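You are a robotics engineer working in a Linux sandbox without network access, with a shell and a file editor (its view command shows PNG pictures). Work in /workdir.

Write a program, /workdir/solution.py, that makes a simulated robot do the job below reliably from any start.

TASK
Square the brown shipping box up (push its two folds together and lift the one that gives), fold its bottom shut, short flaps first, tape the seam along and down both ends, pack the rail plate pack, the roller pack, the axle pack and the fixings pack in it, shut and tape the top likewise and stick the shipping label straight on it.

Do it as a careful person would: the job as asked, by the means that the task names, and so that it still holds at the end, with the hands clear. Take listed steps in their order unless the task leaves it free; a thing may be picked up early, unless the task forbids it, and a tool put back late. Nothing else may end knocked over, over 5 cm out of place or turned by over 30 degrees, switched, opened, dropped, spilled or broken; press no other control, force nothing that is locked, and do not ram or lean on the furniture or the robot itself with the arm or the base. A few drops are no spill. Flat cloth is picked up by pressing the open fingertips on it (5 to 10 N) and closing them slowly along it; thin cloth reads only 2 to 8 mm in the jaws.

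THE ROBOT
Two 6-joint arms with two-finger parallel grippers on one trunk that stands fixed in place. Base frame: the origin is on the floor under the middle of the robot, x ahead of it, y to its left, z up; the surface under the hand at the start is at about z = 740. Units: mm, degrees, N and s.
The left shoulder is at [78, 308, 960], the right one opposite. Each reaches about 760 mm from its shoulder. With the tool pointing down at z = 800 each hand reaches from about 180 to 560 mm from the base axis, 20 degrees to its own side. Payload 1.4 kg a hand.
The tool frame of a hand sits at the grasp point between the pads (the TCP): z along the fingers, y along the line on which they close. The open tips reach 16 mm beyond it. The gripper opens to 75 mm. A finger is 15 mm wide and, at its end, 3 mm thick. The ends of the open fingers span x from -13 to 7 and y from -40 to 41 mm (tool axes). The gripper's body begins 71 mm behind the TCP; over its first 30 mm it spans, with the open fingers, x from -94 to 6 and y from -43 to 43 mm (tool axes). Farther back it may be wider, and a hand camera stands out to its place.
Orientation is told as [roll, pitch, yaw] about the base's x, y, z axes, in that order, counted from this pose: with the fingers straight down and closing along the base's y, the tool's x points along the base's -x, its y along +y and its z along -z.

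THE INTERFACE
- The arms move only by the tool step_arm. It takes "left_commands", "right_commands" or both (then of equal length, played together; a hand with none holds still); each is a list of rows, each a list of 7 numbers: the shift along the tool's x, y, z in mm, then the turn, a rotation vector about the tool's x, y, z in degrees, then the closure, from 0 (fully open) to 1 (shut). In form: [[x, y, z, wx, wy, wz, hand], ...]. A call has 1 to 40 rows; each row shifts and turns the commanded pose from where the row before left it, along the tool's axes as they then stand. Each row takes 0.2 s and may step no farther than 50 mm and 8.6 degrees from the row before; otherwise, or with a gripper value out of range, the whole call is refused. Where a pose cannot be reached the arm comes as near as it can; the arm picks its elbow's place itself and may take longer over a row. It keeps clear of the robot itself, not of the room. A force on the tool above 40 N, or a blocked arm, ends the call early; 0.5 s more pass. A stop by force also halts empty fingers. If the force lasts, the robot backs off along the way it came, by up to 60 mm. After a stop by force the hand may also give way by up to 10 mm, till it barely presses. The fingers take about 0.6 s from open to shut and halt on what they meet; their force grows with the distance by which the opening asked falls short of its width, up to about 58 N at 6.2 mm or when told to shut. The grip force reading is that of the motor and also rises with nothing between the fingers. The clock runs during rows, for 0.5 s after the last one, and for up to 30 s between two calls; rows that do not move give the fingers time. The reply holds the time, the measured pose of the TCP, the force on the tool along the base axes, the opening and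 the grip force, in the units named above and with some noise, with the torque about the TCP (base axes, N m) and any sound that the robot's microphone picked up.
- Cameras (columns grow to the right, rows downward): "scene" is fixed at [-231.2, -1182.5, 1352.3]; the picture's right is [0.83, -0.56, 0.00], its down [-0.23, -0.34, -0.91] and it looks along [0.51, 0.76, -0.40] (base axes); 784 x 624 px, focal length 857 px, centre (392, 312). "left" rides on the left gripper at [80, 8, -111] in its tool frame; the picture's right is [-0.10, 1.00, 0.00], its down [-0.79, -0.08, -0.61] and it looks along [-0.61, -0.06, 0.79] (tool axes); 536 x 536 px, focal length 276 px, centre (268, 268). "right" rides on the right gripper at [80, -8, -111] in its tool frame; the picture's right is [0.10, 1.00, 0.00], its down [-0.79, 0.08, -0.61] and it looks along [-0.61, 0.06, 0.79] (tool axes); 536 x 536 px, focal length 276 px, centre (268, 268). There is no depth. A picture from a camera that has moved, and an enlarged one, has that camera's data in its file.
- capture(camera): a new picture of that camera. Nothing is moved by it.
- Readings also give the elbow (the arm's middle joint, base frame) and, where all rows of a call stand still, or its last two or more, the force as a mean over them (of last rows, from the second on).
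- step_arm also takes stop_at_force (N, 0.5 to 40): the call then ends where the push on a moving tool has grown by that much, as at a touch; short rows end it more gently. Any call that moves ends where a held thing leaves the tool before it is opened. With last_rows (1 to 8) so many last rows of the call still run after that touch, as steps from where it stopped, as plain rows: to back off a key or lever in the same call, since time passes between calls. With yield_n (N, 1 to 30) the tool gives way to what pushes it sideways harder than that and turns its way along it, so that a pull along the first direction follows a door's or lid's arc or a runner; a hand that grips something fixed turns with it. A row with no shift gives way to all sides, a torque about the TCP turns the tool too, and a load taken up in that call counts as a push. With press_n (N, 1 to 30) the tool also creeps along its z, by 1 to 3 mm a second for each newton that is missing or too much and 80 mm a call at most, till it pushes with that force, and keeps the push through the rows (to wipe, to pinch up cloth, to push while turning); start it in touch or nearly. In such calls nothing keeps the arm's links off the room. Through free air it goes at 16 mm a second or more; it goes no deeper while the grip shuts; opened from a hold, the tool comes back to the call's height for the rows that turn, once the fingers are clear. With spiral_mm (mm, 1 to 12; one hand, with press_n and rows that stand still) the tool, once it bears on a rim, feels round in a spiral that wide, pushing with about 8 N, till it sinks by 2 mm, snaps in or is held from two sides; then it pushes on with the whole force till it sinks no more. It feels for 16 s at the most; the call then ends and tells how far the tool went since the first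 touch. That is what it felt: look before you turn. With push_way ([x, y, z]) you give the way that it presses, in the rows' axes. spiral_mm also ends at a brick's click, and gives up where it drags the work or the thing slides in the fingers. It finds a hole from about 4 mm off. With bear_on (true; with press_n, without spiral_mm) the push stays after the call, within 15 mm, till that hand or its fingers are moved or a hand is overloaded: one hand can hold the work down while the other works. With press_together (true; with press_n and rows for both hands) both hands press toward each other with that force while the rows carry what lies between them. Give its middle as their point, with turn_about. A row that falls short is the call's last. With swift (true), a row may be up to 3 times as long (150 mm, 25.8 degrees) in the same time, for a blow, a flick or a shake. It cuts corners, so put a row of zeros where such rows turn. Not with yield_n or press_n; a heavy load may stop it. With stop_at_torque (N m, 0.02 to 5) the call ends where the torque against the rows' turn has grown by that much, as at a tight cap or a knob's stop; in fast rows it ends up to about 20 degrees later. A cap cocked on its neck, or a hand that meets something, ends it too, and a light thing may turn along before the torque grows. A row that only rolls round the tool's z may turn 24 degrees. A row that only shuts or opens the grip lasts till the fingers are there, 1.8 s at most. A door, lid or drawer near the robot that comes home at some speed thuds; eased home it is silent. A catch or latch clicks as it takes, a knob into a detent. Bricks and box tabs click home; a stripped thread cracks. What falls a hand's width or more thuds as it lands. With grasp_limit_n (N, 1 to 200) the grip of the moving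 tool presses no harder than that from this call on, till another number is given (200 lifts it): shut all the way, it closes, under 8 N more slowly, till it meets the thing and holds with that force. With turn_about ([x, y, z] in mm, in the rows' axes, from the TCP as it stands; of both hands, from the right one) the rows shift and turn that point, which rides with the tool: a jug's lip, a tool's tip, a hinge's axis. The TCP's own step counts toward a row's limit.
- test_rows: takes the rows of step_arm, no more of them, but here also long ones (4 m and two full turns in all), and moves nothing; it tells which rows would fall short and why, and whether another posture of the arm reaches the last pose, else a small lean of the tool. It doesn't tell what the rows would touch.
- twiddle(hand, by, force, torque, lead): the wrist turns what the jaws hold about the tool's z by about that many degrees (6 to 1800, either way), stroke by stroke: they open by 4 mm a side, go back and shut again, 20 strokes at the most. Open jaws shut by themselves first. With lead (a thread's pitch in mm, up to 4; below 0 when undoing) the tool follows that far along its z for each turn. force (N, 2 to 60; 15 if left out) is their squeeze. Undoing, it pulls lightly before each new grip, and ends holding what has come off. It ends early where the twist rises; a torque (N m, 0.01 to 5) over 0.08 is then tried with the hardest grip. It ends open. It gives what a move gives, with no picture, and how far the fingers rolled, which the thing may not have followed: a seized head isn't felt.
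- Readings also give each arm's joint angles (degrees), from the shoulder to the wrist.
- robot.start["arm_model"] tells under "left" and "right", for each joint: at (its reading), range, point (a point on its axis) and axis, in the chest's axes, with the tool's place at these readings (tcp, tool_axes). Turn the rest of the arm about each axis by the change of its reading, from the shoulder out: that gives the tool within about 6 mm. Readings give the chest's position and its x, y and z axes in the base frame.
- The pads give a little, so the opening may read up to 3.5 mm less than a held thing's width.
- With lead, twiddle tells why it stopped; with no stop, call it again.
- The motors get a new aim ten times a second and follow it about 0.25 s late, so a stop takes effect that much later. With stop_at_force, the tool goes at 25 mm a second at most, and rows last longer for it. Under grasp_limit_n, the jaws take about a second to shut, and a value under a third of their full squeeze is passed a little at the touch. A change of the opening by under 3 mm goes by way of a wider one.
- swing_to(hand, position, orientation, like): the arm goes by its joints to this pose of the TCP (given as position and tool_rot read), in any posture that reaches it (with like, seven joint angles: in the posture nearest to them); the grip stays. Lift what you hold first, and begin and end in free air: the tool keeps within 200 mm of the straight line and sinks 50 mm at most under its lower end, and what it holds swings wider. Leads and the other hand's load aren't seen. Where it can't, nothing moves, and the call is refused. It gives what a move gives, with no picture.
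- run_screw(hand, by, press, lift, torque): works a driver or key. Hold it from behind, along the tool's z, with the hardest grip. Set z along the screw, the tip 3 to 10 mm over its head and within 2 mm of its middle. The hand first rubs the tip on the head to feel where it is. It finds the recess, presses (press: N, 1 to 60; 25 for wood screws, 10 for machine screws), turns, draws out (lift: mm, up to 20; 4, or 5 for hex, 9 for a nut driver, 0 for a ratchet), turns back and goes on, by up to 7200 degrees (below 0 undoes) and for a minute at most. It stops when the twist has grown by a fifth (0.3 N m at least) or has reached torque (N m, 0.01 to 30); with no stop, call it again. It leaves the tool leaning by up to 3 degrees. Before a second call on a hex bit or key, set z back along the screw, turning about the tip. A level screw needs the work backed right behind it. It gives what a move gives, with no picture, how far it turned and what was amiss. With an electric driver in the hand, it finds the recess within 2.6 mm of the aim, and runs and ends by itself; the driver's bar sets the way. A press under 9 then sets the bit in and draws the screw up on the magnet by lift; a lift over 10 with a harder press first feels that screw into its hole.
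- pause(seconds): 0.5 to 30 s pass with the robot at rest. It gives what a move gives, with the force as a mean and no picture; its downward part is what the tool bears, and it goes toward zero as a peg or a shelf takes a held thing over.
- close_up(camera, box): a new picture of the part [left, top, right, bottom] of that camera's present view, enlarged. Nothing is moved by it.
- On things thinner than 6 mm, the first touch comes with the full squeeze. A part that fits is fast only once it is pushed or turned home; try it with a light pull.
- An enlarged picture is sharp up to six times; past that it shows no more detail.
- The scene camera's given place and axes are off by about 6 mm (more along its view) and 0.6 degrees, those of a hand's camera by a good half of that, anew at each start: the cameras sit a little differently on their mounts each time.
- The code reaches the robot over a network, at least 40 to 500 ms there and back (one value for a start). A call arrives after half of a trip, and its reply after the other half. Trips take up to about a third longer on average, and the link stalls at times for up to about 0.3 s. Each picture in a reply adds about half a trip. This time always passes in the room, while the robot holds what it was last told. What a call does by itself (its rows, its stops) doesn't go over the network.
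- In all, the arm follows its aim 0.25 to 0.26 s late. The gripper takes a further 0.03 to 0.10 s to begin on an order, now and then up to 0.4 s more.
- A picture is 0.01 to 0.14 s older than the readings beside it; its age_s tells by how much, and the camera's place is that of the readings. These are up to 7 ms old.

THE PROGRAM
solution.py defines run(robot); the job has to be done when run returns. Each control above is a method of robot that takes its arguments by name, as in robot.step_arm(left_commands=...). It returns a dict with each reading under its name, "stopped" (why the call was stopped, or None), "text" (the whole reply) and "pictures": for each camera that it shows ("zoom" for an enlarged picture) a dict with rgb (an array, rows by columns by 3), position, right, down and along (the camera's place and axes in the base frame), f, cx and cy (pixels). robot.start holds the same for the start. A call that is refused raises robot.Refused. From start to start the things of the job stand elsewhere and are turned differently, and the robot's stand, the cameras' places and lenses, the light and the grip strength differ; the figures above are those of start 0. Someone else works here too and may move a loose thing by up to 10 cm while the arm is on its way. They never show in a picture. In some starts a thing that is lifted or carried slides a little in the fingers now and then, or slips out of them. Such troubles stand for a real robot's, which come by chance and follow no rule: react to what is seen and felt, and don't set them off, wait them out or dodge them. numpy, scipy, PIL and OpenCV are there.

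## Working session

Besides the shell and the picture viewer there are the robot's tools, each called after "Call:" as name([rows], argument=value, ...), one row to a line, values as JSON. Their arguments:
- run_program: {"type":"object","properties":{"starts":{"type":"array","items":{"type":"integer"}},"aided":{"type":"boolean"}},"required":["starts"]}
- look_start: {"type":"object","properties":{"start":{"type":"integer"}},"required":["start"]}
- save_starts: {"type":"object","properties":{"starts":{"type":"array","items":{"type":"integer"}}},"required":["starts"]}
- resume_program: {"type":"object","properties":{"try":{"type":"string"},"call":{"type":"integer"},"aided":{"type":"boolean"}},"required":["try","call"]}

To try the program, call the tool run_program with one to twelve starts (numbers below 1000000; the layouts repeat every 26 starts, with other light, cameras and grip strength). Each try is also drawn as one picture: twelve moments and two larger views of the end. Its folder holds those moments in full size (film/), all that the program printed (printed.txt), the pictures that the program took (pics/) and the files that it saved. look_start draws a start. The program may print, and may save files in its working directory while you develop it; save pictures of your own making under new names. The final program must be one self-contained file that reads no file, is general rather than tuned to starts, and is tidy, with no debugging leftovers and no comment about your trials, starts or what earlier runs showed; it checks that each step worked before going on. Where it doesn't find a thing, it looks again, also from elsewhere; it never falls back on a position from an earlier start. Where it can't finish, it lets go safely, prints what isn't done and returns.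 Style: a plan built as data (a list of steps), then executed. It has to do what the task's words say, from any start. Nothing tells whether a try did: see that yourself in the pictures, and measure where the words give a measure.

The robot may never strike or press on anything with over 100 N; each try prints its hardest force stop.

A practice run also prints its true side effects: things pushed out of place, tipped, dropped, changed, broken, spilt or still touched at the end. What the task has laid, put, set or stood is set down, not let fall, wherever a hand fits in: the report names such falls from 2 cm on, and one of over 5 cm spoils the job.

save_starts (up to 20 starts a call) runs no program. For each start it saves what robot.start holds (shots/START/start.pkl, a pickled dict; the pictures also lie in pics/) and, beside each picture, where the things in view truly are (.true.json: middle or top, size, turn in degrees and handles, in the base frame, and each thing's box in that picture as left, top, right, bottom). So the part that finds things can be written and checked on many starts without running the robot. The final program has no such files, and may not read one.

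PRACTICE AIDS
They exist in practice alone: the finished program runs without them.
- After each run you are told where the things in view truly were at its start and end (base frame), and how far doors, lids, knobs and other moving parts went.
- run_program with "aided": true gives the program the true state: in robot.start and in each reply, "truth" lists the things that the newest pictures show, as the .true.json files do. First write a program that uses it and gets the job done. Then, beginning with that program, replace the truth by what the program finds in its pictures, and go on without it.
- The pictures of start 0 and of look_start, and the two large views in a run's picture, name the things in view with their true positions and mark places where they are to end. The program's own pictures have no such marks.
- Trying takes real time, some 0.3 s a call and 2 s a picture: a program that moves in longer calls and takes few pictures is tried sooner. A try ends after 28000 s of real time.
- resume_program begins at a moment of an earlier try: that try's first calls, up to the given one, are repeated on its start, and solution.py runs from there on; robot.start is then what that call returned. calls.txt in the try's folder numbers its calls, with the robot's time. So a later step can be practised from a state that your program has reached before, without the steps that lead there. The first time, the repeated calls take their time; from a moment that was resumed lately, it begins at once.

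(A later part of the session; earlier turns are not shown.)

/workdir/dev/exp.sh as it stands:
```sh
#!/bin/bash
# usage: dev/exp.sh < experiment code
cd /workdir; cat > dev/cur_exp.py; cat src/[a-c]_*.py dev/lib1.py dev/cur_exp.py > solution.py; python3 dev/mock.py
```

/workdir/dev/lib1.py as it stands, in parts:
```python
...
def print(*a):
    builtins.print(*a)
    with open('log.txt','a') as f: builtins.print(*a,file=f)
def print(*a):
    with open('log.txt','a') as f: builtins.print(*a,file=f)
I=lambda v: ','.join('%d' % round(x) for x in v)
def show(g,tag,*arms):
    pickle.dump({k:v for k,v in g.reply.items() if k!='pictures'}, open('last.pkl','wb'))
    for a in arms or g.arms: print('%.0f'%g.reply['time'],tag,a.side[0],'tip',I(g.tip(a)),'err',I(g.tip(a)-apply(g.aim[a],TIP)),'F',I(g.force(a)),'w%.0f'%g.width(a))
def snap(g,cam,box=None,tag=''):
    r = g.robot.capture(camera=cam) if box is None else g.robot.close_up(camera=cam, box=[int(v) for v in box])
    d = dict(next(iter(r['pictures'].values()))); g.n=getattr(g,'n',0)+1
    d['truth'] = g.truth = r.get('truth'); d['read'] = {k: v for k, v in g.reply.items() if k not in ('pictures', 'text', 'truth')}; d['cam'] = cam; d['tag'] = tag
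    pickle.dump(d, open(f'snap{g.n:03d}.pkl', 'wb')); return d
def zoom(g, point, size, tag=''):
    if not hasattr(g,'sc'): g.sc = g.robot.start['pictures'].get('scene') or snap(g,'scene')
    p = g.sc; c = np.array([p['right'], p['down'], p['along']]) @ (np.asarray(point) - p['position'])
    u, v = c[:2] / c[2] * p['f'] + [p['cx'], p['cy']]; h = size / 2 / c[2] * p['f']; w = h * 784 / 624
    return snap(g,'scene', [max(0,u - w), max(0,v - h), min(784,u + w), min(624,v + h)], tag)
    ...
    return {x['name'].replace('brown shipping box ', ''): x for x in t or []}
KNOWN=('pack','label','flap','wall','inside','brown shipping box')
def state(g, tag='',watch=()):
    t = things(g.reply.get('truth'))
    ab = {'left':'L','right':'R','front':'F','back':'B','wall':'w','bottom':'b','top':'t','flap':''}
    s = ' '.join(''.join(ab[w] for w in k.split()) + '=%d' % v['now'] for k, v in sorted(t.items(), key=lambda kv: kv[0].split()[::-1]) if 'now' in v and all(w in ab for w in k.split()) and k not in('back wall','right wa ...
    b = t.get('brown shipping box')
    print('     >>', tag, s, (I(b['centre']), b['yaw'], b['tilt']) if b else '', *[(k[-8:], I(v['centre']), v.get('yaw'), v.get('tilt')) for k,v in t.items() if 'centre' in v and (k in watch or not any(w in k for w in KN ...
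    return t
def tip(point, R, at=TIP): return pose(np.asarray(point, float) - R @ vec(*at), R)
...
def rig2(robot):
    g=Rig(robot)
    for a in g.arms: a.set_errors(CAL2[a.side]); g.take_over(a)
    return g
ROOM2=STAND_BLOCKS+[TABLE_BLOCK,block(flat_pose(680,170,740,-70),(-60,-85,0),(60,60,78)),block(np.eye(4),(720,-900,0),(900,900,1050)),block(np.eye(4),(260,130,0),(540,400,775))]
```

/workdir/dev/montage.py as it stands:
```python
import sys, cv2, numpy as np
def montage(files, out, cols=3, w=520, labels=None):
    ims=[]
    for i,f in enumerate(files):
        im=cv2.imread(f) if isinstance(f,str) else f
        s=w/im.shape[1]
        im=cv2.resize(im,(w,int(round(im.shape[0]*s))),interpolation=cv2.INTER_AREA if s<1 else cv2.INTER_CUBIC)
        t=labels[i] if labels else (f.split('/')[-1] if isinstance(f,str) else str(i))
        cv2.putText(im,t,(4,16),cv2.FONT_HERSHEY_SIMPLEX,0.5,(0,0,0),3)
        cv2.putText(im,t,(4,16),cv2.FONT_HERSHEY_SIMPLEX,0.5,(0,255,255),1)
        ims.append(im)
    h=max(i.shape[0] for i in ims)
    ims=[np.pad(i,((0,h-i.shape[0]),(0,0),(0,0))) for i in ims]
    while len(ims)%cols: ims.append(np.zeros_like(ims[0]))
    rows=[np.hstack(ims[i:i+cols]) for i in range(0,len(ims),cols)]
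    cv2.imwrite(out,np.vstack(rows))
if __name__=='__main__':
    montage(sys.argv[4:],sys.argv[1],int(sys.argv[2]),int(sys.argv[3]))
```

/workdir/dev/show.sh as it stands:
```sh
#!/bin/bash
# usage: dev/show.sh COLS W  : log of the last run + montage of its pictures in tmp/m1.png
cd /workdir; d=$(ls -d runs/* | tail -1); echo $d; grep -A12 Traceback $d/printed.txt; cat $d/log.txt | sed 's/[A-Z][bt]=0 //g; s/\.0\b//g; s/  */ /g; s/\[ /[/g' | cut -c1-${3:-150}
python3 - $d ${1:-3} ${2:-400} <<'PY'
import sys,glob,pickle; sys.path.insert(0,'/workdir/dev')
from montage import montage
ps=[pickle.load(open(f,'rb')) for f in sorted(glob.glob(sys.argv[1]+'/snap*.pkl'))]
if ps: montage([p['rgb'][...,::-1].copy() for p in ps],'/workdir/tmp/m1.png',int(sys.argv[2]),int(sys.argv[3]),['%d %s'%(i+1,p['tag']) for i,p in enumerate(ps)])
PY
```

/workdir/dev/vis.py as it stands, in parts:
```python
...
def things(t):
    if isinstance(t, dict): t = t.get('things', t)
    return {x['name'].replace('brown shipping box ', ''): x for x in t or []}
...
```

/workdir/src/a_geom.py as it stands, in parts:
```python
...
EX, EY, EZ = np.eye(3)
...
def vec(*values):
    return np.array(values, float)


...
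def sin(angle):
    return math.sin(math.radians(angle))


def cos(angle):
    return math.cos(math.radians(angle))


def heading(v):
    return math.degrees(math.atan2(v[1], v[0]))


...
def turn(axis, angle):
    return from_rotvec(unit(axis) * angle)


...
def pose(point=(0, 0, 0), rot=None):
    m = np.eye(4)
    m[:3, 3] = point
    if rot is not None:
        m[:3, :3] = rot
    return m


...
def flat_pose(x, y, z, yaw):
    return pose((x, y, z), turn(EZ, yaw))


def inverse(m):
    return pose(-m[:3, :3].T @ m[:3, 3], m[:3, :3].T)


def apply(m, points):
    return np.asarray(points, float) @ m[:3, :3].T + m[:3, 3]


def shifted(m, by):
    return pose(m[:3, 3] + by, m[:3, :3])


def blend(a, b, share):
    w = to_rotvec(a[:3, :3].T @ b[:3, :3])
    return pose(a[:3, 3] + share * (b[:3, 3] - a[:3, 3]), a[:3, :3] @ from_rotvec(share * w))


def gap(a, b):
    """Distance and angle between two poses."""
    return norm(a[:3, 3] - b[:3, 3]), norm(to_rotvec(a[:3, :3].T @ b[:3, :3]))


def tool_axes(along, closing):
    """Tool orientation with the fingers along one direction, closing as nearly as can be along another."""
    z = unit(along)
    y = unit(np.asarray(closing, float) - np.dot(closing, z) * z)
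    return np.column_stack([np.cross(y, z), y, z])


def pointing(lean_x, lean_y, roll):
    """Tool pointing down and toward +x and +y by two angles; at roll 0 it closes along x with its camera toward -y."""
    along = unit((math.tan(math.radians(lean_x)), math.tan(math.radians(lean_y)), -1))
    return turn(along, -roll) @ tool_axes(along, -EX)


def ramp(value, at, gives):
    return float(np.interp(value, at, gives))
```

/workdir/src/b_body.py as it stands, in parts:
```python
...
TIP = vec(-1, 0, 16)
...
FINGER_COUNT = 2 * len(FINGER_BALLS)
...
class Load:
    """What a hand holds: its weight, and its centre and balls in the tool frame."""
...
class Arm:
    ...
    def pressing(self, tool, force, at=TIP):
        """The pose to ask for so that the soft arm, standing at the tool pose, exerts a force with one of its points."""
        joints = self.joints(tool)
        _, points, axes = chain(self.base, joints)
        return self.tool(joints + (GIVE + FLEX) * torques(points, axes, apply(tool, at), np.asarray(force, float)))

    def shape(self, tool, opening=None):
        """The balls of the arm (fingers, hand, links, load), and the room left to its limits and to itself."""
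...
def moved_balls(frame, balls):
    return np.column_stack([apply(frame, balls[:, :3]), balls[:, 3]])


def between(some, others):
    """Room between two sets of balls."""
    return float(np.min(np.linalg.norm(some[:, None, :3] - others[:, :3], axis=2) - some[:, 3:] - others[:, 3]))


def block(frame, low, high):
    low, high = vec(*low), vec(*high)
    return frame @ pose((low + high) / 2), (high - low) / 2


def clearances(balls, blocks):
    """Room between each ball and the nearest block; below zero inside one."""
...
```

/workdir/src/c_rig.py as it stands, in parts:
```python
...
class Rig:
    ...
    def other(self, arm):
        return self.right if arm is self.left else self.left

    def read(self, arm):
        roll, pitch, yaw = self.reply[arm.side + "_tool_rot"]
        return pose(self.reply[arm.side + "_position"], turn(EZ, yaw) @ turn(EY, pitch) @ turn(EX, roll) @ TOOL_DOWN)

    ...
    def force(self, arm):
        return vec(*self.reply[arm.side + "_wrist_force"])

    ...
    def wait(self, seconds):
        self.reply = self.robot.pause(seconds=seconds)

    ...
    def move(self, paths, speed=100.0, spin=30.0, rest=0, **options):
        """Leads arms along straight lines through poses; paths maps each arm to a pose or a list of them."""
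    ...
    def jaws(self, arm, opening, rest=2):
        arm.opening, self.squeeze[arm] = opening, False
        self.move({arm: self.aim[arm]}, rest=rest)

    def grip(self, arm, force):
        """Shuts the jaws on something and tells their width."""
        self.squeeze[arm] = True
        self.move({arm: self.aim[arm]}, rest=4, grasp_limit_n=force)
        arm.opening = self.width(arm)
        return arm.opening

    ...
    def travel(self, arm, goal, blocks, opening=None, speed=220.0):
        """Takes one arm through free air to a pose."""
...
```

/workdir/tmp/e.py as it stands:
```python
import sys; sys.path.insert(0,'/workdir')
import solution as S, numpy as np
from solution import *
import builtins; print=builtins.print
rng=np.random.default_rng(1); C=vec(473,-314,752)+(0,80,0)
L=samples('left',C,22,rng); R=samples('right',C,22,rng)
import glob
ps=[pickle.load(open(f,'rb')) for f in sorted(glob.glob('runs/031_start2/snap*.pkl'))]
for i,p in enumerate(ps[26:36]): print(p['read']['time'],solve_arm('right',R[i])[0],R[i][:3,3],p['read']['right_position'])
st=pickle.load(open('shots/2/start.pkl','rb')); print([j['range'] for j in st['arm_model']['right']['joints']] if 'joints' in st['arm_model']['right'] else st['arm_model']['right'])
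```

```bash
cd /workdir && cat > dev/fl2.py <<'E'
FLAPS={'left':(180,120,82,-3.5),'right':(0,120,82,-3.5),'far':(90,85,117,0),'near':(-90,85,117,0)}
def flap_frame(S,h,name,a):
    yaw,d,w,dz=FLAPS[name]   # x outward normal, y along the hinge, z along the flap
    return S@pose((0,0,h+dz),turn(EZ,yaw))@pose((d,0,0),turn(EY,-a))
def box_blocks(S,h,ang={},skip=()):
    out=[]
    for n,(yaw,d,w,dz) in FLAPS.items():
        out.append(block(flap_frame(S,h,n,0),(0,-w-6,-h-dz),(3.5,w+6,0)))
        if n not in skip: out.append(block(flap_frame(S,h,n,ang.get(n,0)),(0,-w,0),(3.5,w,85)))
    return out
def on_flap(S,h,name,a,r,v,R,o=0):
    Fl=flap_frame(S,h,name,a); n=Fl[:3,0]
    pts=np.array([(7,3,0),(7,-3,0),(-7,3,0),(-7,-3,0)],float); d=np.min(pts@R.T@n)
    return tip(apply(Fl,(3.5+o-d,v,r)),R)
def best(arm,make,*ranges,opening=0,other=None):
    top=None
    for par in itertools.product(*ranges):
        sc=99
        for i,(T,bl) in enumerate(make(*par)):
            b,s=arm.shape(T,opening); d=clearances(b,bl+ROOM2)
            sc=min(sc,2*s,d[FINGER_COUNT:].min(),d[8:FINGER_COUNT].min()+8)
            if other: sc=min(sc,between(b,other[i])-10)
            if top and sc<top[0]: break
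        if not top or sc>top[0]: top=(sc,par)
    print('  best',arm.side,round(top[0]),top[1]); return top[1]
def shorts2(g,S,h,hold=12,top=140):
    P={}; mid=[block(S,(-3,-200,h),(3,200,h+200))]
    for A in g.arms:
        def at(a,o,t0,t1,ty,ro,v,A=A): return on_flap(S,h,A.side,a,ramp(a,[0,60,140],[58,62,70]),v,S[:3,:3]@pointing(-A.outward*ramp(a,[0,120],[t0,t1]),ty,ro),o)
        par=best(A,lambda *p:[(at(a,o,*p),box_blocks(S,h,{A.side:a})+mid) for a,o in ((140,0),(90,0),(0,0),(0,35))],(35,50),(22,32),(0,15),(-90,-70,-50,50,70,90),(-20,0,20))
        P[A]=lambda a,o=0,at=at,par=par: at(a,o,*par)
        g.travel(A,P[A](0,40),ROOM2+box_blocks(S,h),0)
    def go(L,**k): g.move({A:[A.pressing(P[A](a,o),-flap_frame(S,h,A.side,a)[:3,0]*f) for a,o,f in L] for A in g.arms},**k)
    go([(a,0,min(a/20,2)) for a in range(0,91,10)],rest=2); state(g); print('  off',*[I(g.tip(A)-apply(P[A](90),TIP)) for A in g.arms])
    go([(a,0,3) for a in range(100,top+1,10)],rest=2); show(g,'in'); state(g); snap(g,'scene'); print('  off',*[I(g.tip(A)-apply(P[A](top),TIP)) for A in g.arms])
    go([(top,0,5)]); g.wait(hold); state(g)
    go([(a,0,0) for a in (120,100,80,60)]+[(40,40,0)]); state(g)
def longs2(g,S,h,hold=15):
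    who={g.left:'near',g.right:'far'}; P={}; K=((90,0),(0,0),(45,0),(0,35)); mid=[block(S,(-3,-200,h+60),(3,200,h+200))]; sh={'left':90,'right':90}
    for A in g.arms:
        def at(a,o,tx,t0,t1,ro,v,A=A): return on_flap(S,h,who[A],a,ramp(a,[0,60],[58,60]),-v,S[:3,:3]@pointing(-A.outward*tx,ramp(a,[0,90],[t0,t1]),ro),o)
        par=best(A,lambda *p:[(at(a,o,*p),box_blocks(S,h,dict(sh,near=max(a,25),far=max(a,25)))+mid*(a>80)) for a,o in K],(35,45),(10,25,40),(0,15,30),(-90,-60,-30,0,30,60,90),(15,))
        P[A]=lambda a,o=0,at=at,par=par: at(a,o,*par)
        g.travel(A,P[A](0,50),ROOM2+box_blocks(S,h,dict(left=75,right=75)),0)
    def go(L,**k): g.move({A:[A.pressing(P[A](a,o),-flap_frame(S,h,who[A],a)[:3,0]*f) for a,o,f in L] for A in g.arms},**k)
    snap(g,'scene')
    for L in ([(0,0,0),(15,0,3)],[(25,0,6)],[(35,0,6)],[(50,0,4),(70,0,4),(90,0,4)]):
        go(L,rest=2); show(g,'L%d'%L[-1][0]); state(g)
    snap(g,'scene'); g.wait(hold); state(g)
    go([(70,0,0),(50,0,0),(45,30,0)]); state(g); snap(g,'scene'); show(g,'end')
E
( cat dev/fl2.py; cat <<'E'
def run(robot):
    g=rig2(robot); S=flat_pose(407,-98,740,-81)
    shorts2(g,S,186.5)
    longs2(g,S,186.5)
E
) | FROM=/workdir/runs/028_start2/last.pkl dev/exp.sh
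```

```text
  best left 12 (35, 32, 0, -90, -20)
  best right 11 (35, 32, 15, 90, 20)
  best left 23 (45, 40, 30, 0, 15)
  best right 10 (35, 25, 0, -30, 15)
!! call 8 {'right': (0, 23, array([10., 59., 21., 83., 32., 16.]))}
!! call 13 {'right': (1, 6, array([10., 49., 38., 87., 34., 30.]))}
```

```bash
cd /workdir && sed -i 's/(35,45),(10,25,40),(0,15,30)/(35,45),(32,42),(10,20,30)/' dev/fl2.py dev/cur_exp.py && cp dev/cur_exp.py tmp/e.py && FROM=/workdir/runs/028_start2/last.pkl dev/exp.sh < tmp/e.py
```

```text
  best left 12 (35, 32, 0, -90, -20)
  best right 11 (35, 32, 15, 90, 20)
  best left 23 (45, 42, 30, 0, 15)
  best right 14 (35, 32, 10, 0, 15)
```

Call:
resume_program(try="029_start2", call=93, aided=true)

```text
start 2: the program ran to its end; ended at 551 s after 21 calls; force stops 0; side effects: order back bottom is still touched; picture: runs/032_start2/film.png
truly, at the start (base frame, mm): brown shipping box middle [428.0, -150.0, 742.0], turned -75.0 degrees; rail plate pack middle [421.0, 72.0, 754.0], turned 174.0 degrees; brown shipping box inside top [385.0, -162.0, 828.0], turned -75.0 degrees; roller pack middle [397.0, 161.0, 755.0], turned 19.0 degrees; axle pack middle [502.0, 164.0, 751.0], turned 88.0 degrees; fixings pack middle [419.0, 299.0, 757.0], turned 63.0 degrees; shipping label middle [655.0, 160.0, 815.0], turned -70.0 degrees; brown shipping box left bottom flap middle [332.0, -140.0, 749.0], turned to 0.0 degrees (shut 90.0, open 0.0); brown shipping box front bottom flap middle [338.0, -175.0, 742.0], turned to 0.0 degrees (shut 90.0, open 0.0); brown shipping box left wall middle [419.0, -116.0, 749.0], turned to 2.0 degrees (shut 90.0, open 0.0); brown shipping box left top flap middle [506.0, -93.0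, 749.0], turned to 0.0 degrees (shut 90.0, open 0.0); brown shipping box front top flap middle [519.0, -126.0, 742.0], turned to 0.0 degrees (shut 90.0, open 0.0); brown shipping box back bottom flap middle [382.0, -339.0, 752.0], turned to 0.0 degrees (shut 90.0, open 0.0); brown shipping box back wall middle [473.0, -314.0, 752.0], turned to 178.0 degrees (shut 90.0, open 0.0); brown shipping box right bottom flap middle [395.0, -372.0, 745.0], turned to -0.0 degrees (shut 90.0, open 0.0); brown shipping box right wall middle [482.0, -348.0, 745.0], turned to 2.0 degrees (shut 90.0, open 0.0)
truly, at the end (base frame, mm): brown shipping box middle [302.0, -89.0, 876.0], turned -94.0 degrees; rail plate pack middle [308.0, 291.0, 754.0], turned -122.0 degrees; brown shipping box inside top [388.0, -95.0, 921.0], turned -94.0 degrees; fixings pack middle [419.0, 299.0, 757.0], turned 63.0 degrees; brown shipping box back bottom flap middle [468.0, -101.0, 970.0], turned to 9.0 degrees (shut 90.0, open 0.0); brown shipping box front bottom flap middle [333.0, -91.0, 957.0], turned to 46.4 degrees (shut 90.0, open 0.0); brown shipping box left bottom flap middle [393.0, -17.0, 922.0], turned to 91.9 degrees (shut 90.0, open 0.0); brown shipping box right bottom flap middle [384.0, -174.0, 923.0], turned to 90.8 degrees (shut 90.0, open 0.0); brown shipping box back wall middle [475.0, -102.0, 876.0], turned to 90.6 degrees (shut 90.0, open 0.0); brown shipping box left wall middle [396.0, 26.0, 876.0], turned to 89.4 degrees (shut 90.0, open 0.0); brown shipping box right wall middle [381.0, -217.0, 876.0], turned to 89.4 degrees (shut 90.0, open 0.0); brown shipping box front top flap middle [303.0, -89.0, 783.0], turned to 1.6 degrees (shut 90.0, open 0.0); brown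 shipping box back top flap middle [476.0, -102.0, 783.0], turned to -1.4 degrees (shut 90.0, open 0.0); brown shipping box left top flap middle [396.0, 26.0, 787.0], turned to -0.0 degrees (shut 90.0, open 0.0); brown shipping box right top flap middle [380.0, -217.0, 787.0], turned to -0.0 degrees (shut 90.0, open 0.0); leaflet middle [785.0, -156.0, 873.0], turned -77.0 degrees
truly, parts that move: brown shipping box left bottom flap turns from 90 (shut) to 0 (open) degrees: 0 at the start, 0 to 151.1 on the way, 91.9 at the end; brown shipping box front bottom flap turns from 90 (shut) to 0 (open) degrees: 0 at the start, -1.4 to 79.7 on the way, 46.4 at the end; brown shipping box left wall turns from 90 (shut) to 0 (open) degrees: 2 at the start, 2 to 92.1 on the way, 89.4 at the end; brown shipping box left top flap turns from 90 (shut) to 0 (open) degrees: 0 at the start, 0 to 0 on the way, -0 at the end; brown shipping box front top flap turns from 90 (shut) to 0 (open) degrees: 0 at the start, -0.1 to 4.5 on the way, 1.6 at the end; brown shipping box back bottom flap turns from 90 (shut) to 0 (open) degrees: 0 at the start, -1.2 to 21.9 on the way, 9 at the end; brown shipping box back wall turns from 90 (shut) to 0 (open) degrees: 178 at the start, 87.9 to 178 on the way, 90.6 at the end; brown shipping box right bottom flap turns from 90 (shut) to 0 (open) degrees: -0 at the start, -0 to 149.5 on the way, 90.8 at the end
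```

```bash
cd /workdir && dev/show.sh 2 440 130
```

```text
runs/032_start2
 best left 12 (35, 32, 0, -90, -20)
 best right 11 (35, 32, 15, 90, 20)
 >> Bb=-1 Fb=-1 Lb=90 Rb=91 Bt=1 Lw=90 ('321,-110,876', -80, 90)
 off -3,6,-1 -6,-5,-2
496 in l tip 413,-22,872 err 6,-14,12 F 1,-2,1 w0
496 in r tip 437,-164,877 err 3,13,12 F -1,2,1 w0
 >> Bb=-1 Fb=-1 Lb=142 Rb=139 Bt=1 Lw=89 ('321,-110,876', -80, 90)
 off -4,7,-4 -1,-4,1
 >> Bb=-1 Fb=-1 Lb=151 Rb=149 Lw=89 ('320,-110,876', -80, 90) ('leaflet', '785,-156,873', -77, 0)
 >> Bb=-1 Fb=-1 Lb=92 Rb=91 Lw=89 ('320,-109,876', -81, 90) ('leaflet', '785,-156,873', -77, 0)
 best left 23 (45, 42, 30, 0, 15)
 best right 14 (35, 32, 10, 0, 15)
529 L15 l tip 318,-96,987 err -24,-10,2 F -5,1,1 w0
529 L15 r tip 490,-105,982 err 22,-4,6 F 2,-2,-1 w0
 >> Bb=14 Fb=9 Lb=92 Rb=91 Lw=92 ('310,-96,876', -91, 90) ('leaflet', '785,-156,873', -77, 0)
530 L25 l tip 333,-90,982 err -31,-20,10 F -8,0,2 w0
530 L25 r tip 479,-108,978 err 41,-2,14 F 7,0,1 w0
 >> Bb=21 Fb=19 Lb=92 Rb=90 Lw=91 ('314,-91,876', -94, 90) ('leaflet', '785,-156,873', -77, 0)
532 L35 l tip 341,-91,978 err -27,-24,18 F -8,0,1 w0
532 L35 r tip 479,-109,977 err 48,1,20 F 7,2,3 w0
 >> Bb=21 Fb=29 Lb=92 Rb=90 Lw=91 ('313,-91,876', -94, 90) ('leaflet', '785,-156,873', -77, 0)
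534 L90 l tip 362,-93,942 err -4,-24,40 F -3,1,6 w0
534 L90 r tip 482,-112,955 err 51,6,40 F 7,-1,7 w0
 >> Bb=19 Fb=78 Lb=92 Rb=90 Bt=-3 Ft=4 Lw=91 ('307,-91,876', -94, 90) ('leaflet', '785,-156,873', -77, 0)
 >> Bb=19 Fb=79 Lb=92 Rb=90 Bt=-3 Ft=4 Lw=91 ('307,-91,876', -94, 90)
 >> Bb=9 Fb=46 Lb=91 Rb=90 Bt=-1 Ft=1 Lw=89 ('302,-89,876', -94, 90)
551 end l tip 336,-94,994 err 0,0,-1 F 1,-1,0 w0
551 end r tip 482,-103,1002 err 2,-2,5 F -3,0,-2 w0
```

View /workdir/tmp/m1.png

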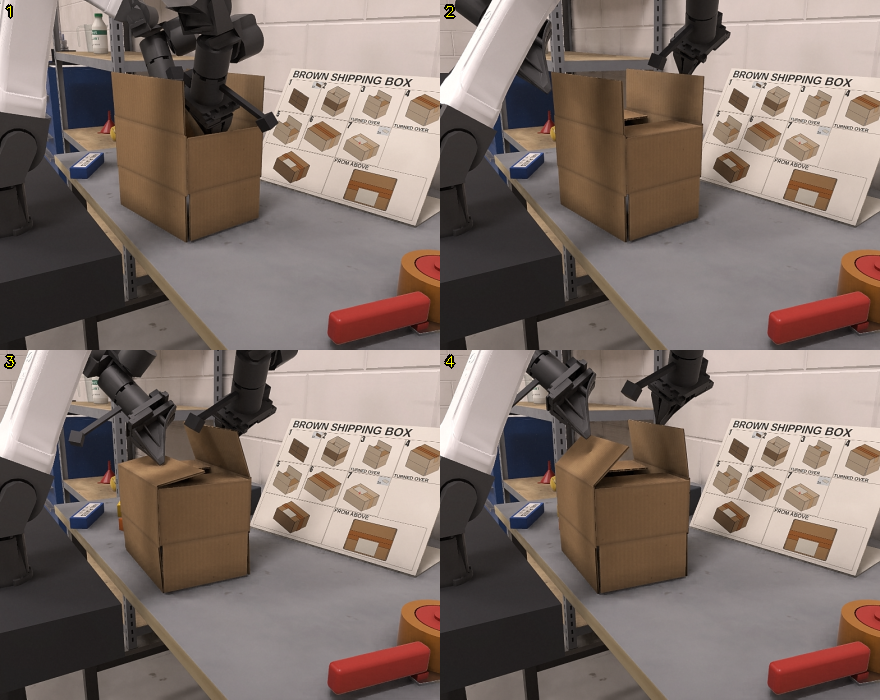

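```bash
cd /workdir
sed -n 94,106p runs/032_start2/calls.txt | paste -s; sed -i "s/KNOWN=('pack'/KNOWN=('leaflet','pack'/" dev/lib1.py
python3 - <<'E'
s=open('dev/fl2.py').read()
s=s.replace("ramp(a,[0,60],[58,60]),-v","ramp(a,[0,60],[68,66]),-v").replace("(35,45),(32,42),(10,20,30),(-90,-60,-30,0,30,60,90),(15,))","(35,45),(32,42),(10,20,30),(-90,-60,-30,0,30,60,90),(0,))").replace("+mid*(a>80)","+mid*(a>80)")
s=s.replace("""    snap(g,'scene')
    for L in ([(0,0,0),(15,0,3)],[(25,0,6)],[(35,0,6)],[(50,0,4),(70,0,4),(90,0,4)]):""","""    for L in ([(0,0,0),(5,0,4),(15,0,7),(30,0,7)],[(45,0,7),(60,0,7)],[(75,0,7),(90,0,8)]):""")
s=s.replace("state(g); snap(g,'scene'); show(g,'end')","state(g); show(g,'end')")
open('dev/fl2.py','w').write(s)
E
cat > dev/gun2.py <<'E'
def gunG(c,yaw):
    R=turn(EZ,yaw); return pose(vec(*c,769)-R@vec(-139,52,0),R)
def gunpose(S,u,z,th,v=0):
    x=-EZ*cos(th)-EX*sin(th); y=EX*cos(th)-EZ*sin(th)
    return S@pose((u,v,z),np.column_stack([x,y,np.cross(x,y)]))
HF=pose((-200,36,0),tool_axes((sin(25),0,-cos(25)),EY))
HR=pose((-190,36,0),tool_axes((sin(10),0,-cos(10)),-EY))
GUNBALLS=np.array([(0,0,15,13),(0,0,-15,13),(-35,15,0,28),(-80,60,0,32),(-104,85,0,32),(-128,60,0,32),(-104,35,0,32),(-230,36,0,18),(-275,36,0,18)],float)
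def gunload(): return Load(4.5,apply(inverse(HR),(-115,45,0)),moved_balls(inverse(HR),GUNBALLS))
def gunblocks(G): return [block(G,(-160,-12,-29),(12,114,29)),block(G,(-290,26,-16),(-160,46,16))]
def take_gun(g,G,bl,by=48):
    A=g.right; T=G@HF
    g.travel(A,T@pose((0,0,-70)),bl+gunblocks(G),70); g.move({A:T},rest=1); print(g.grip(A,200))
    Gs=[G@pose((-104,60,0),turn(EZ,a))@pose((104,-60,0)) for a in np.linspace(0,by,6)]; G=Gs[-1]
    g.move({A:[x@HF for x in Gs]},rest=2); g.jaws(A,70); g.move({A:G@HF@pose((0,0,-80))})
    T=G@HR; g.travel(A,T@pose((0,0,-90)),bl+gunblocks(G)); snap(g,'right'); g.move({A:T},rest=1); show(g,'on',A); state(g); print(g.grip(A,200))
    snap(g,'right'); A.load=gunload(); g.move({A:shifted(T,(0,0,110))},rest=2); show(g,'lift',A); state(g)
def standS(g):
    b=things(g.reply['truth'])['brown shipping box']; return flat_pose(*b['centre'][:2],740,b['yaw'])@pose((0,86.7,0))
def hold(g,S,h,u,f=13):
    A=g.left; R=S[:3,:3]@pointing(32,0,-90); P=lambda z: tip(apply(S,(u,0,h+7+z)),R)
    g.travel(A,P(85),ROOM2+box_blocks(S,h,dict(left=90,right=90,near=50,far=50)),52)
    g.move({A:[P(50),A.pressing(P(0),(0,0,-f))]},rest=2); show(g,'hold',A); print('  off',I(g.tip(A)-apply(P(0),TIP))); state(g)
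def roll_to(g,S,L,tag,speed=60,v=0):
    A=g.right; at=inverse(HR)[:3,3]
    g.move({A:[A.pressing(gunpose(S,u,z,th,v)@HR,S[:3,:3]@(fu,0,fz),at) for u,z,th,fu,fz in L]},speed=speed,spin=20,rest=2)
    G=inverse(S)@g.at(A)@inverse(HR); pickle.dump({k:v for k,v in g.reply.items() if k!='pictures'}, open('last.pkl','wb'))
    print('%.0f'%g.reply['time'],tag,'roller',I(G[:3,3]),'th %.0f'%heading((-G[2,0],-G[0,0])),'axis',I(G[:3,2]*57.3),'F',I(S[:3,:3].T@g.force(A))); state(g)
E
( cat dev/fl2.py dev/gun2.py; cat <<'E'
def run(robot):
    g=rig2(robot); S=flat_pose(406,-96,740,-81); h=186.5
    longs2(g,S,h)
    S2=standS(g); print(S2[:3,3],heading(S2[:3,0]))
    if gap(S,S2)[1]<20: S=S2
    bl=ROOM2+box_blocks(S,h,dict(left=90,right=90,near=50,far=50))
    take_gun(g,gunG((512,-561),-10),bl)
    hold(g,S,h,-55)
    g.travel(g.right,gunpose(S,180,140,10)@HR,ROOM2+box_blocks(S,h,dict(left=90,right=90,near=90,far=90)))
    roll_to(g,S,[(170,140,10,0,0)],'near'); zoom(g,apply(S,(100,0,200)),400); snap(g,'right'); snap(g,'left')
E
) | FROM=/workdir/runs/028_start2/last.pkl dev/exp.sh
```

```text
94 477.0 s pause	95 480.8 s step_arm	96 489.6 s step_arm	97 490.3 s step_arm	98 493.5 s step_arm	99 495.5 s step_arm	100 495.5 s capture	101 496.3 s step_arm	102 508.9 s pause	103 512.1 s step_arm	104 520.1 s step_arm	105 527.0 s step_arm	106 527.0 s capture
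  best left 17 (45, 42, 30, 30, 0)
  best right 14 (45, 32, 10, 0, 0)
!! call 10 {'right': (0, 9, array([-39.,  84.,  14.,  80.,  23., -72.]))}
!! call 11 {'right': (0, 0, array([-39.,  84.,  14.,  82.,  24., -78.]))}
!! call 12 {'right': (-4, 3, array([-43.,  76.,  14.,  92.,  24., -81.]))}
!! call 13 {'right': (-7, 23, array([-44.,  76.,  14.,  95.,  10.,  83.]))}
!! call 14 {'right': (-5, 0, array([-44.,  78.,  14.,  93.,   9.,  97.]))}
!! call 15 {'right': (0, 0, array([-43.,  86.,  14.,  85.,   9.,  98.]))}
!! call 16 {'right': (-7, 5, array([-42.,  72.,  14.,  95.,  14.,  98.]))}
!! call 17 {'right': (-7, 0, array([-42.,  72.,  14.,  95.,  14.,  98.]))}
!! call 18 {'right': (-7, 0, array([-42.,  72.,  14.,  95.,  14.,  98.]))}
!! call 19 {'right': (-7, 0, array([-42.,  71.,  15.,  95.,  14.,  96.]))}
```

```bash
cd /workdir && python3 - <<'E'
for f in ('dev/gun2.py','dev/cur_exp.py'):
    s=open(f).read()
    s=s.replace("Gs=[G@pose((-104,60,0),turn(EZ,a))@pose((104,-60,0)) for a in np.linspace(0,by,6)]","Gs=[blend(G@pose((-190,36,0)),flat_pose(425,-535,769,40),a)@pose((190,-36,0)) for a in np.linspace(0,1,6)]")
    open(f,'w').write(s)
E
cp dev/cur_exp.py tmp/e.py && FROM=/workdir/runs/028_start2/last.pkl dev/exp.sh < tmp/e.py
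```

```text
  best left 17 (45, 42, 30, 30, 0)
  best right 14 (45, 32, 10, 0, 0)
```

Call:
resume_program(try="032_start2", call=103, aided=true)

```text
start 2: the program ran to its end; ended at 600 s after 30 calls; force stops 0; side effects: order left bottom is still touched; order gun is still touched; order front bottom is still touched; picture: runs/033_start2/film.png
truly, at the start (base frame, mm): brown shipping box middle [428.0, -150.0, 742.0], turned -75.0 degrees; rail plate pack middle [421.0, 72.0, 754.0], turned 174.0 degrees; brown shipping box inside top [385.0, -162.0, 828.0], turned -75.0 degrees; roller pack middle [397.0, 161.0, 755.0], turned 19.0 degrees; axle pack middle [502.0, 164.0, 751.0], turned 88.0 degrees; fixings pack middle [419.0, 299.0, 757.0], turned 63.0 degrees; shipping label middle [655.0, 160.0, 815.0], turned -70.0 degrees; brown shipping box left bottom flap middle [332.0, -140.0, 749.0], turned to 0.0 degrees (shut 90.0, open 0.0); brown shipping box front bottom flap middle [338.0, -175.0, 742.0], turned to 0.0 degrees (shut 90.0, open 0.0); brown shipping box left wall middle [419.0, -116.0, 749.0], turned to 2.0 degrees (shut 90.0, open 0.0); brown shipping box left top flap middle [506.0, -93.0, 749.0], turned to 0.0 degrees (shut 90.0, open 0.0); brown shipping box front top flap middle [519.0, -126.0, 742.0], turned to 0.0 degrees (shut 90.0, open 0.0); brown shipping box back bottom flap middle [382.0, -339.0, 752.0], turned to 0.0 degrees (shut 90.0, open 0.0); brown shipping box back wall middle [473.0, -314.0, 752.0], turned to 178.0 degrees (shut 90.0, open 0.0); brown shipping box right bottom flap middle [395.0, -372.0, 745.0], turned to -0.0 degrees (shut 90.0, open 0.0); brown shipping box right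 wall middle [482.0, -348.0, 745.0], turned to 2.0 degrees (shut 90.0, open 0.0)
truly, at the end (base frame, mm): brown shipping box middle [227.0, -78.0, 872.0], turned -88.0 degrees; rail plate pack middle [308.0, 291.0, 754.0], turned -122.0 degrees; brown shipping box inside top [313.0, -74.0, 919.0], turned -88.0 degrees; shipping label middle [655.0, 160.0, 815.0], turned -70.0 degrees; brown shipping box left bottom flap middle [309.0, 9.0, 897.0], turned to 123.2 degrees (shut 90.0, open 0.0); brown shipping box left wall middle [309.0, 45.0, 874.0], turned to 88.3 degrees (shut 90.0, open 0.0); red tape gun middle [304.0, -341.0, 1016.0], turned 73.0 degrees; brown shipping box back wall middle [401.0, -75.0, 877.0], turned to 91.7 degrees (shut 90.0, open 0.0); brown shipping box front bottom flap middle [249.0, -77.0, 959.0], turned to 33.6 degrees (shut 90.0, open 0.0); brown shipping box back bottom flap middle [394.0, -76.0, 970.0], turned to 5.4 degrees (shut 90.0, open 0.0); brown shipping box left top flap middle [312.0, 44.0, 784.0], turned to 0.9 degrees (shut 90.0, open 0.0); brown shipping box right bottom flap middle [317.0, -155.0, 920.0], turned to 90.7 degrees (shut 90.0, open 0.0); brown shipping box back top flap middle [403.0, -76.0, 783.0], turned to 0.9 degrees (shut 90.0, open 0.0); brown shipping box front top flap middle [229.0, -78.0, 778.0], turned to -1.4 degrees (shut 90.0, open 0.0); brown shipping box right wall middle [319.0, -198.0, 874.0], turned to 88.3 degrees (shut 90.0, open 0.0); brown shipping box right top flap middle [321.0, -198.0, 784.0], turned to 0.0 degrees (shut 90.0, open 0.0)
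truly, parts that move: brown shipping box left bottom flap turns from 90 (shut) to 0 (open) degrees: 0 at the start, 0 to 151.1 on the way, 123.2 at the end; brown shipping box front bottom flap turns from 90 (shut) to 0 (open) degrees: 0 at the start, -1.4 to 60 on the way, 33.6 at the end; brown shipping box left wall turns from 90 (shut) to 0 (open) degrees: 2 at the start, 2 to 90.9 on the way, 88.3 at the end; brown shipping box left top flap turns from 90 (shut) to 0 (open) degrees: 0 at the start, 0 to 0.9 on the way, 0.9 at the end; brown shipping box front top flap turns from 90 (shut) to 0 (open) degrees: 0 at the start, -4.9 to 2.1 on the way, -1.4 at the end; brown shipping box back bottom flap turns from 90 (shut) to 0 (open) degrees: 0 at the start, -1.2 to 18.6 on the way, 5.4 at the end; brown shipping box back wall turns from 90 (shut) to 0 (open) degrees: 178 at the start, 89.1 to 178 on the way, 91.7 at the end; brown shipping box right bottom flap turns from 90 (shut) to 0 (open) degrees: -0 at the start, -0 to 149.5 on the way, 90.7 at the end
```

```bash
cd /workdir && dev/show.sh 3 440 130
```

```text
runs/033_start2
 best left 17 (45, 42, 30, 30, 0)
 best right 14 (45, 32, 10, 0, 0)
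531 L30 l tip 350,-94,978 err -26,-18,11 F -6,0,2 w0
531 L30 r tip 456,-93,972 err 30,-2,6 F 0,1,-3 w0
 >> Bb=18 Fb=53 Lb=92 Rb=91 Bt=-1 Ft=2 Lw=87 ('284,-99,876', -86, 90)
533 L60 l tip 377,-78,941 err -1,-13,24 F -3,0,3 w0
533 L60 r tip 428,-101,952 err 15,3,16 F -1,0,1 w0
 >> Bb=7 Fb=56 Lb=92 Rb=90 Lw=89 ('246,-83,872', -95, 89)
534 L90 l tip 387,-86,943 err 29,-27,78 F -6,5,14 w0
534 L90 r tip 437,-108,919 err 17,4,24 F 6,0,8 w0
 >> Bb=5 Fb=59 Lb=92 Rb=90 Bt=2 Ft=-4 Lw=90 ('250,-82,875', -97, 90)
 >> Bb=5 Fb=60 Lb=91 Rb=90 Bt=2 Ft=-4 Lw=90 ('250,-82,876', -97, 90)
 >> Bb=5 Fb=36 Lb=91 Rb=90 Ft=-1 Lw=90 ('244,-87,872', -97, 88)
552 end l tip 341,-104,1000 err -1,2,-1 F 2,-1,0 w0
552 end r tip 472,-87,1006 err 0,-1,3 F -3,-1,-1 w0
[330.1 -97.6 740. ] -97
21.7
575 on r tip 429,-535,754 err 3,-1,1 F -4,3,1 w70
 >> Bb=5 Fb=36 Lb=91 Rb=90 Ft=-1 Lw=90 ('244,-87,872', -97, 88) ('tape gun', '459,-489,769', 39, 0)
21.7
579 lift r tip 434,-533,862 err 8,1,-1 F 1,0,-5 w22
 >> Bb=5 Fb=36 Lb=91 Rb=90 Ft=-1 Lw=90 ('244,-87,872', -97, 88) ('tape gun', '460,-486,877', 40, 1)
587 hold l tip 320,-12,896 err 5,-9,13 F 0,0,1 w52
 off -17,31,-38
 >> Bb=5 Fb=33 Lb=122 Rb=90 Ft=-1 Lw=88 ('227,-78,872', -88, 88) ('tape gun', '460,-486,878', 40, 1)
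599 near roller 170,9,149 th 10 axis 1,-57,-2 F 1,0,-4
 >> Bb=5 Fb=33 Lb=123 Rb=90 Ft=-1 Lw=88 ('227,-78,872', -88, 88) ('tape gun', '304,-341,1016', 73, 92)
```

View /workdir/tmp/m1.png

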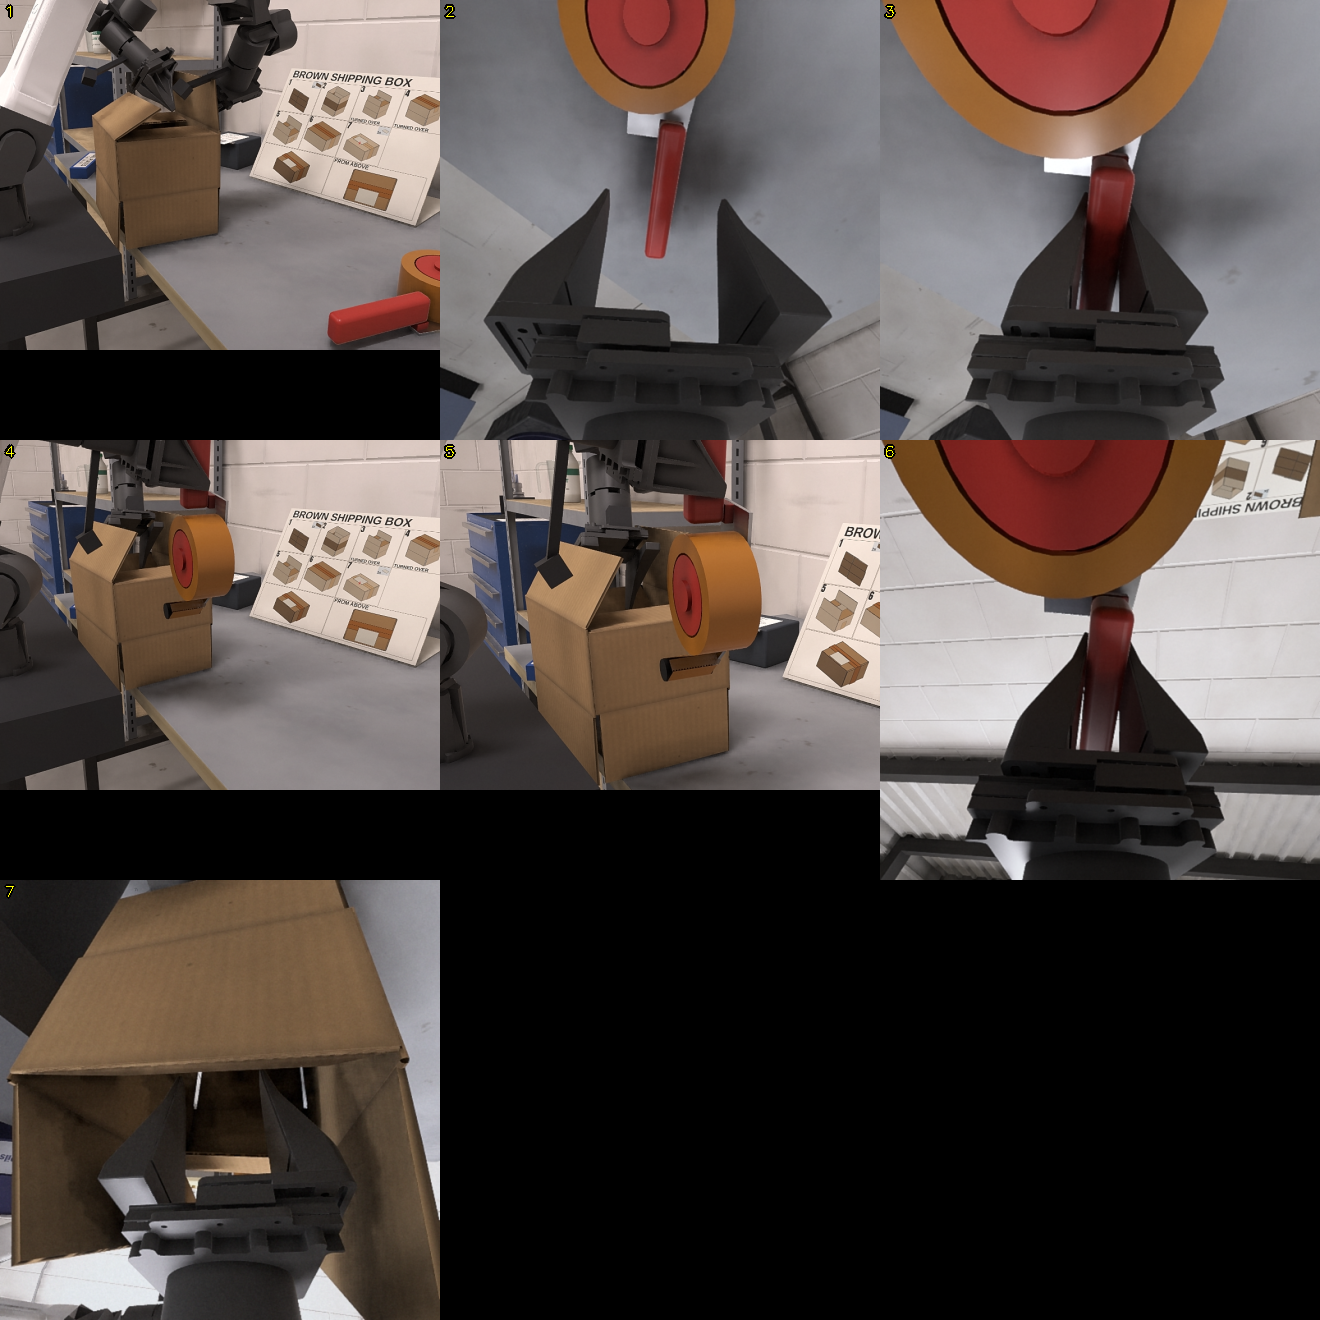

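```bash
cd /workdir
cat >> dev/fl2.py <<'E'
def longs3(g,S,h,hold=8):
    who={g.left:'near',g.right:'far'}; P={}; K=((90,0),(0,0),(45,0),(0,35)); mid=[block(S,(-3,-200,h+60),(3,200,h+200))]; sh={'left':90,'right':90}
    for A in g.arms:
        def at(a,o,r,tx,t0,t1,ro,A=A): return on_flap(S,h,who[A],a,r or ramp(a,[0,60],[68,62]),0,S[:3,:3]@pointing(-A.outward*tx,ramp(a,[0,90],[t0,t1]),ro),o)
        par=best(A,lambda *p:[(at(a,o,0,*p),box_blocks(S,h,dict(sh,near=max(a,25),far=max(a,25)))+mid*(a>80)) for a,o in K],(35,45),(32,42),(10,20,30),(-90,-60,-30,0,30,60,90))
        P[A]=lambda a,o=0,r=0,at=at,par=par: at(a,o,r,*par)
    A,B=g.right,g.left; bl=ROOM2+box_blocks(S,h,dict(left=75,right=75))
    g.travel(B,P[B](0,35,-12),bl,0); g.travel(A,P[A](0,50),bl,0)
    def F(X,a):
        Fl=flap_frame(S,h,who[X],a); return -Fl[:3,0]*ramp(a,[0,8,22,45,90],[0,5,7.5,5,6])-Fl[:3,2]*ramp(a,[0,8,30,70],[0,2.5,3,0])
    flat=lambda f: vec(f[0],f[1],0)
    for L in ((0,4,8,15,22,30),(40,50,60),(70,80,90)):
        g.move({A:[A.pressing(P[A](a),F(A,a)) for a in L],B:[B.pressing(P[B](0,0,-12),-flat(F(A,a))) for a in L]},speed=70,rest=2); show(g,'far%d'%L[-1]); state(g)
    g.move({A:A.pressing(P[A](90),(0,0,-12)),B:[P[B](0,20,-12),P[B](0,20),P[B](0)]}); state(g); snap(g,'scene')
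    for L in ((4,8,15,22,30),(40,50,60),(70,80,90)):
        g.move({B:[B.pressing(P[B](a),F(B,a)) for a in L],A:[A.pressing(P[A](90),vec(0,0,-12)-.8*flat(F(B,a))) for a in L]},speed=70,rest=2); show(g,'near%d'%L[-1]); state(g)
    g.move({X:X.pressing(P[X](90),(0,0,-9)) for X in g.arms}); g.wait(hold); state(g); snap(g,'scene')
    for f in (6,4,2):
        g.move({X:X.pressing(P[X](90),(0,0,-f)) for X in g.arms},rest=2); show(g,'f%d'%f); state(g)
    g.move({X:[P[X](70),P[X](50),P[X](45,30)] for X in g.arms}); state(g)
E
( cat dev/fl2.py dev/gun2.py; cat <<'E'
def run(robot):
    g=rig2(robot); S=flat_pose(406,-96,740,-81); h=186.5
    longs3(g,S,h)
    S2=standS(g); print(S2[:3,3],heading(S2[:3,0]))
    if gap(S,S2)[1]<20: S=S2
    bl=ROOM2+box_blocks(S,h,dict(left=90,right=90,near=50,far=50))
    take_gun(g,gunG((512,-561),-10),bl)
    hold(g,S,h,-55)
    g.travel(g.right,gunpose(S,180,140,10)@HR,ROOM2+box_blocks(S,h,dict(left=90,right=90,near=90,far=90)))
    roll_to(g,S,[(170,140,10,0,0)],'near'); snap(g,'scene'); snap(g,'left')
E
) | FROM=/workdir/runs/028_start2/last.pkl dev/exp.sh
```

```text
  best left 15 (45, 42, 30, 30)
  best right 14 (45, 32, 10, 0)
```

Call:
resume_program(try="032_start2", call=103, aided=true)

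```text
start 2: the program ran to its end; ended at 606 s after 37 calls; force stops 0; side effects: order back is still touched; order left bottom is still touched; order gun is still touched; picture: runs/034_start2/film.png
truly, at the start (base frame, mm): brown shipping box middle [428.0, -150.0, 742.0], turned -75.0 degrees; rail plate pack middle [421.0, 72.0, 754.0], turned 174.0 degrees; brown shipping box inside top [385.0, -162.0, 828.0], turned -75.0 degrees; roller pack middle [397.0, 161.0, 755.0], turned 19.0 degrees; axle pack middle [502.0, 164.0, 751.0], turned 88.0 degrees; fixings pack middle [419.0, 299.0, 757.0], turned 63.0 degrees; shipping label middle [655.0, 160.0, 815.0], turned -70.0 degrees; brown shipping box left bottom flap middle [332.0, -140.0, 749.0], turned to 0.0 degrees (shut 90.0, open 0.0); brown shipping box front bottom flap middle [338.0, -175.0, 742.0], turned to 0.0 degrees (shut 90.0, open 0.0); brown shipping box left wall middle [419.0, -116.0, 749.0], turned to 2.0 degrees (shut 90.0, open 0.0); brown shipping box left top flap middle [506.0, -93.0, 749.0], turned to 0.0 degrees (shut 90.0, open 0.0); brown shipping box front top flap middle [519.0, -126.0, 742.0], turned to 0.0 degrees (shut 90.0, open 0.0); brown shipping box back bottom flap middle [382.0, -339.0, 752.0], turned to 0.0 degrees (shut 90.0, open 0.0); brown shipping box back wall middle [473.0, -314.0, 752.0], turned to 178.0 degrees (shut 90.0, open 0.0); brown shipping box right bottom flap middle [395.0, -372.0, 745.0], turned to -0.0 degrees (shut 90.0, open 0.0); brown shipping box right wall middle [482.0, -348.0, 745.0], turned to 2.0 degrees (shut 90.0, open 0.0)
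truly, at the end (base frame, mm): brown shipping box middle [307.0, -123.0, 924.0], turned -49.0 degrees; rail plate pack middle [308.0, 291.0, 754.0], turned -122.0 degrees; brown shipping box inside top [380.0, -59.0, 939.0], turned -49.0 degrees; shipping label middle [655.0, 160.0, 815.0], turned -70.0 degrees; brown shipping box back bottom flap middle [474.0, 14.0, 942.0], turned to -36.1 degrees (shut 90.0, open 0.0); brown shipping box back wall middle [435.0, -20.0, 869.0], turned to 92.3 degrees (shut 90.0, open 0.0); brown shipping box left bottom flap middle [326.0, -5.0, 932.0], turned to 102.8 degrees (shut 90.0, open 0.0); red tape gun middle [449.0, -337.0, 1011.0], turned 95.0 degrees; brown shipping box left wall middle [291.0, 20.0, 896.0], turned to 87.7 degrees (shut 90.0, open 0.0); brown shipping box right bottom flap middle [435.0, -120.0, 940.0], turned to 91.0 degrees (shut 90.0, open 0.0); brown shipping box front bottom flap middle [329.0, -104.0, 1013.0], turned to -1.3 degrees (shut 90.0, open 0.0); brown shipping box back top flap middle [411.0, -40.0, 780.0], turned to 2.2 degrees (shut 90.0, open 0.0); brown shipping box right wall middle [452.0, -163.0, 897.0], turned to 87.7 degrees (shut 90.0, open 0.0); brown shipping box left top flap middle [269.0, 1.0, 811.0], turned to -0.0 degrees (shut 90.0, open 0.0); brown shipping box front top flap middle [285.0, -142.0, 835.0], turned to 1.0 degrees (shut 90.0, open 0.0); brown shipping box right top flap middle [430.0, -182.0, 811.0], turned to -0.0 degrees (shut 90.0, open 0.0)
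truly, parts that move: brown shipping box left bottom flap turns from 90 (shut) to 0 (open) degrees: 0 at the start, 0 to 102.8 on the way, 102.8 at the end; brown shipping box front bottom flap turns from 90 (shut) to 0 (open) degrees: 0 at the start, -8.7 to 0 on the way, -1.3 at the end; brown shipping box left wall turns from 90 (shut) to 0 (open) degrees: 2 at the start, 2 to 89.8 on the way, 87.7 at the end; brown shipping box left top flap turns from 90 (shut) to 0 (open) degrees: 0 at the start, 0 to 0 on the way, -0 at the end; brown shipping box front top flap turns from 90 (shut) to 0 (open) degrees: 0 at the start, 0 to 4.9 on the way, 1 at the end; brown shipping box back bottom flap turns from 90 (shut) to 0 (open) degrees: 0 at the start, -64 to 0 on the way, -36.1 at the end; brown shipping box back wall turns from 90 (shut) to 0 (open) degrees: 178 at the start, 90.2 to 178 on the way, 92.3 at the end; brown shipping box right bottom flap turns from 90 (shut) to 0 (open) degrees: -0 at the start, -0 to 122 on the way, 91 at the end
```

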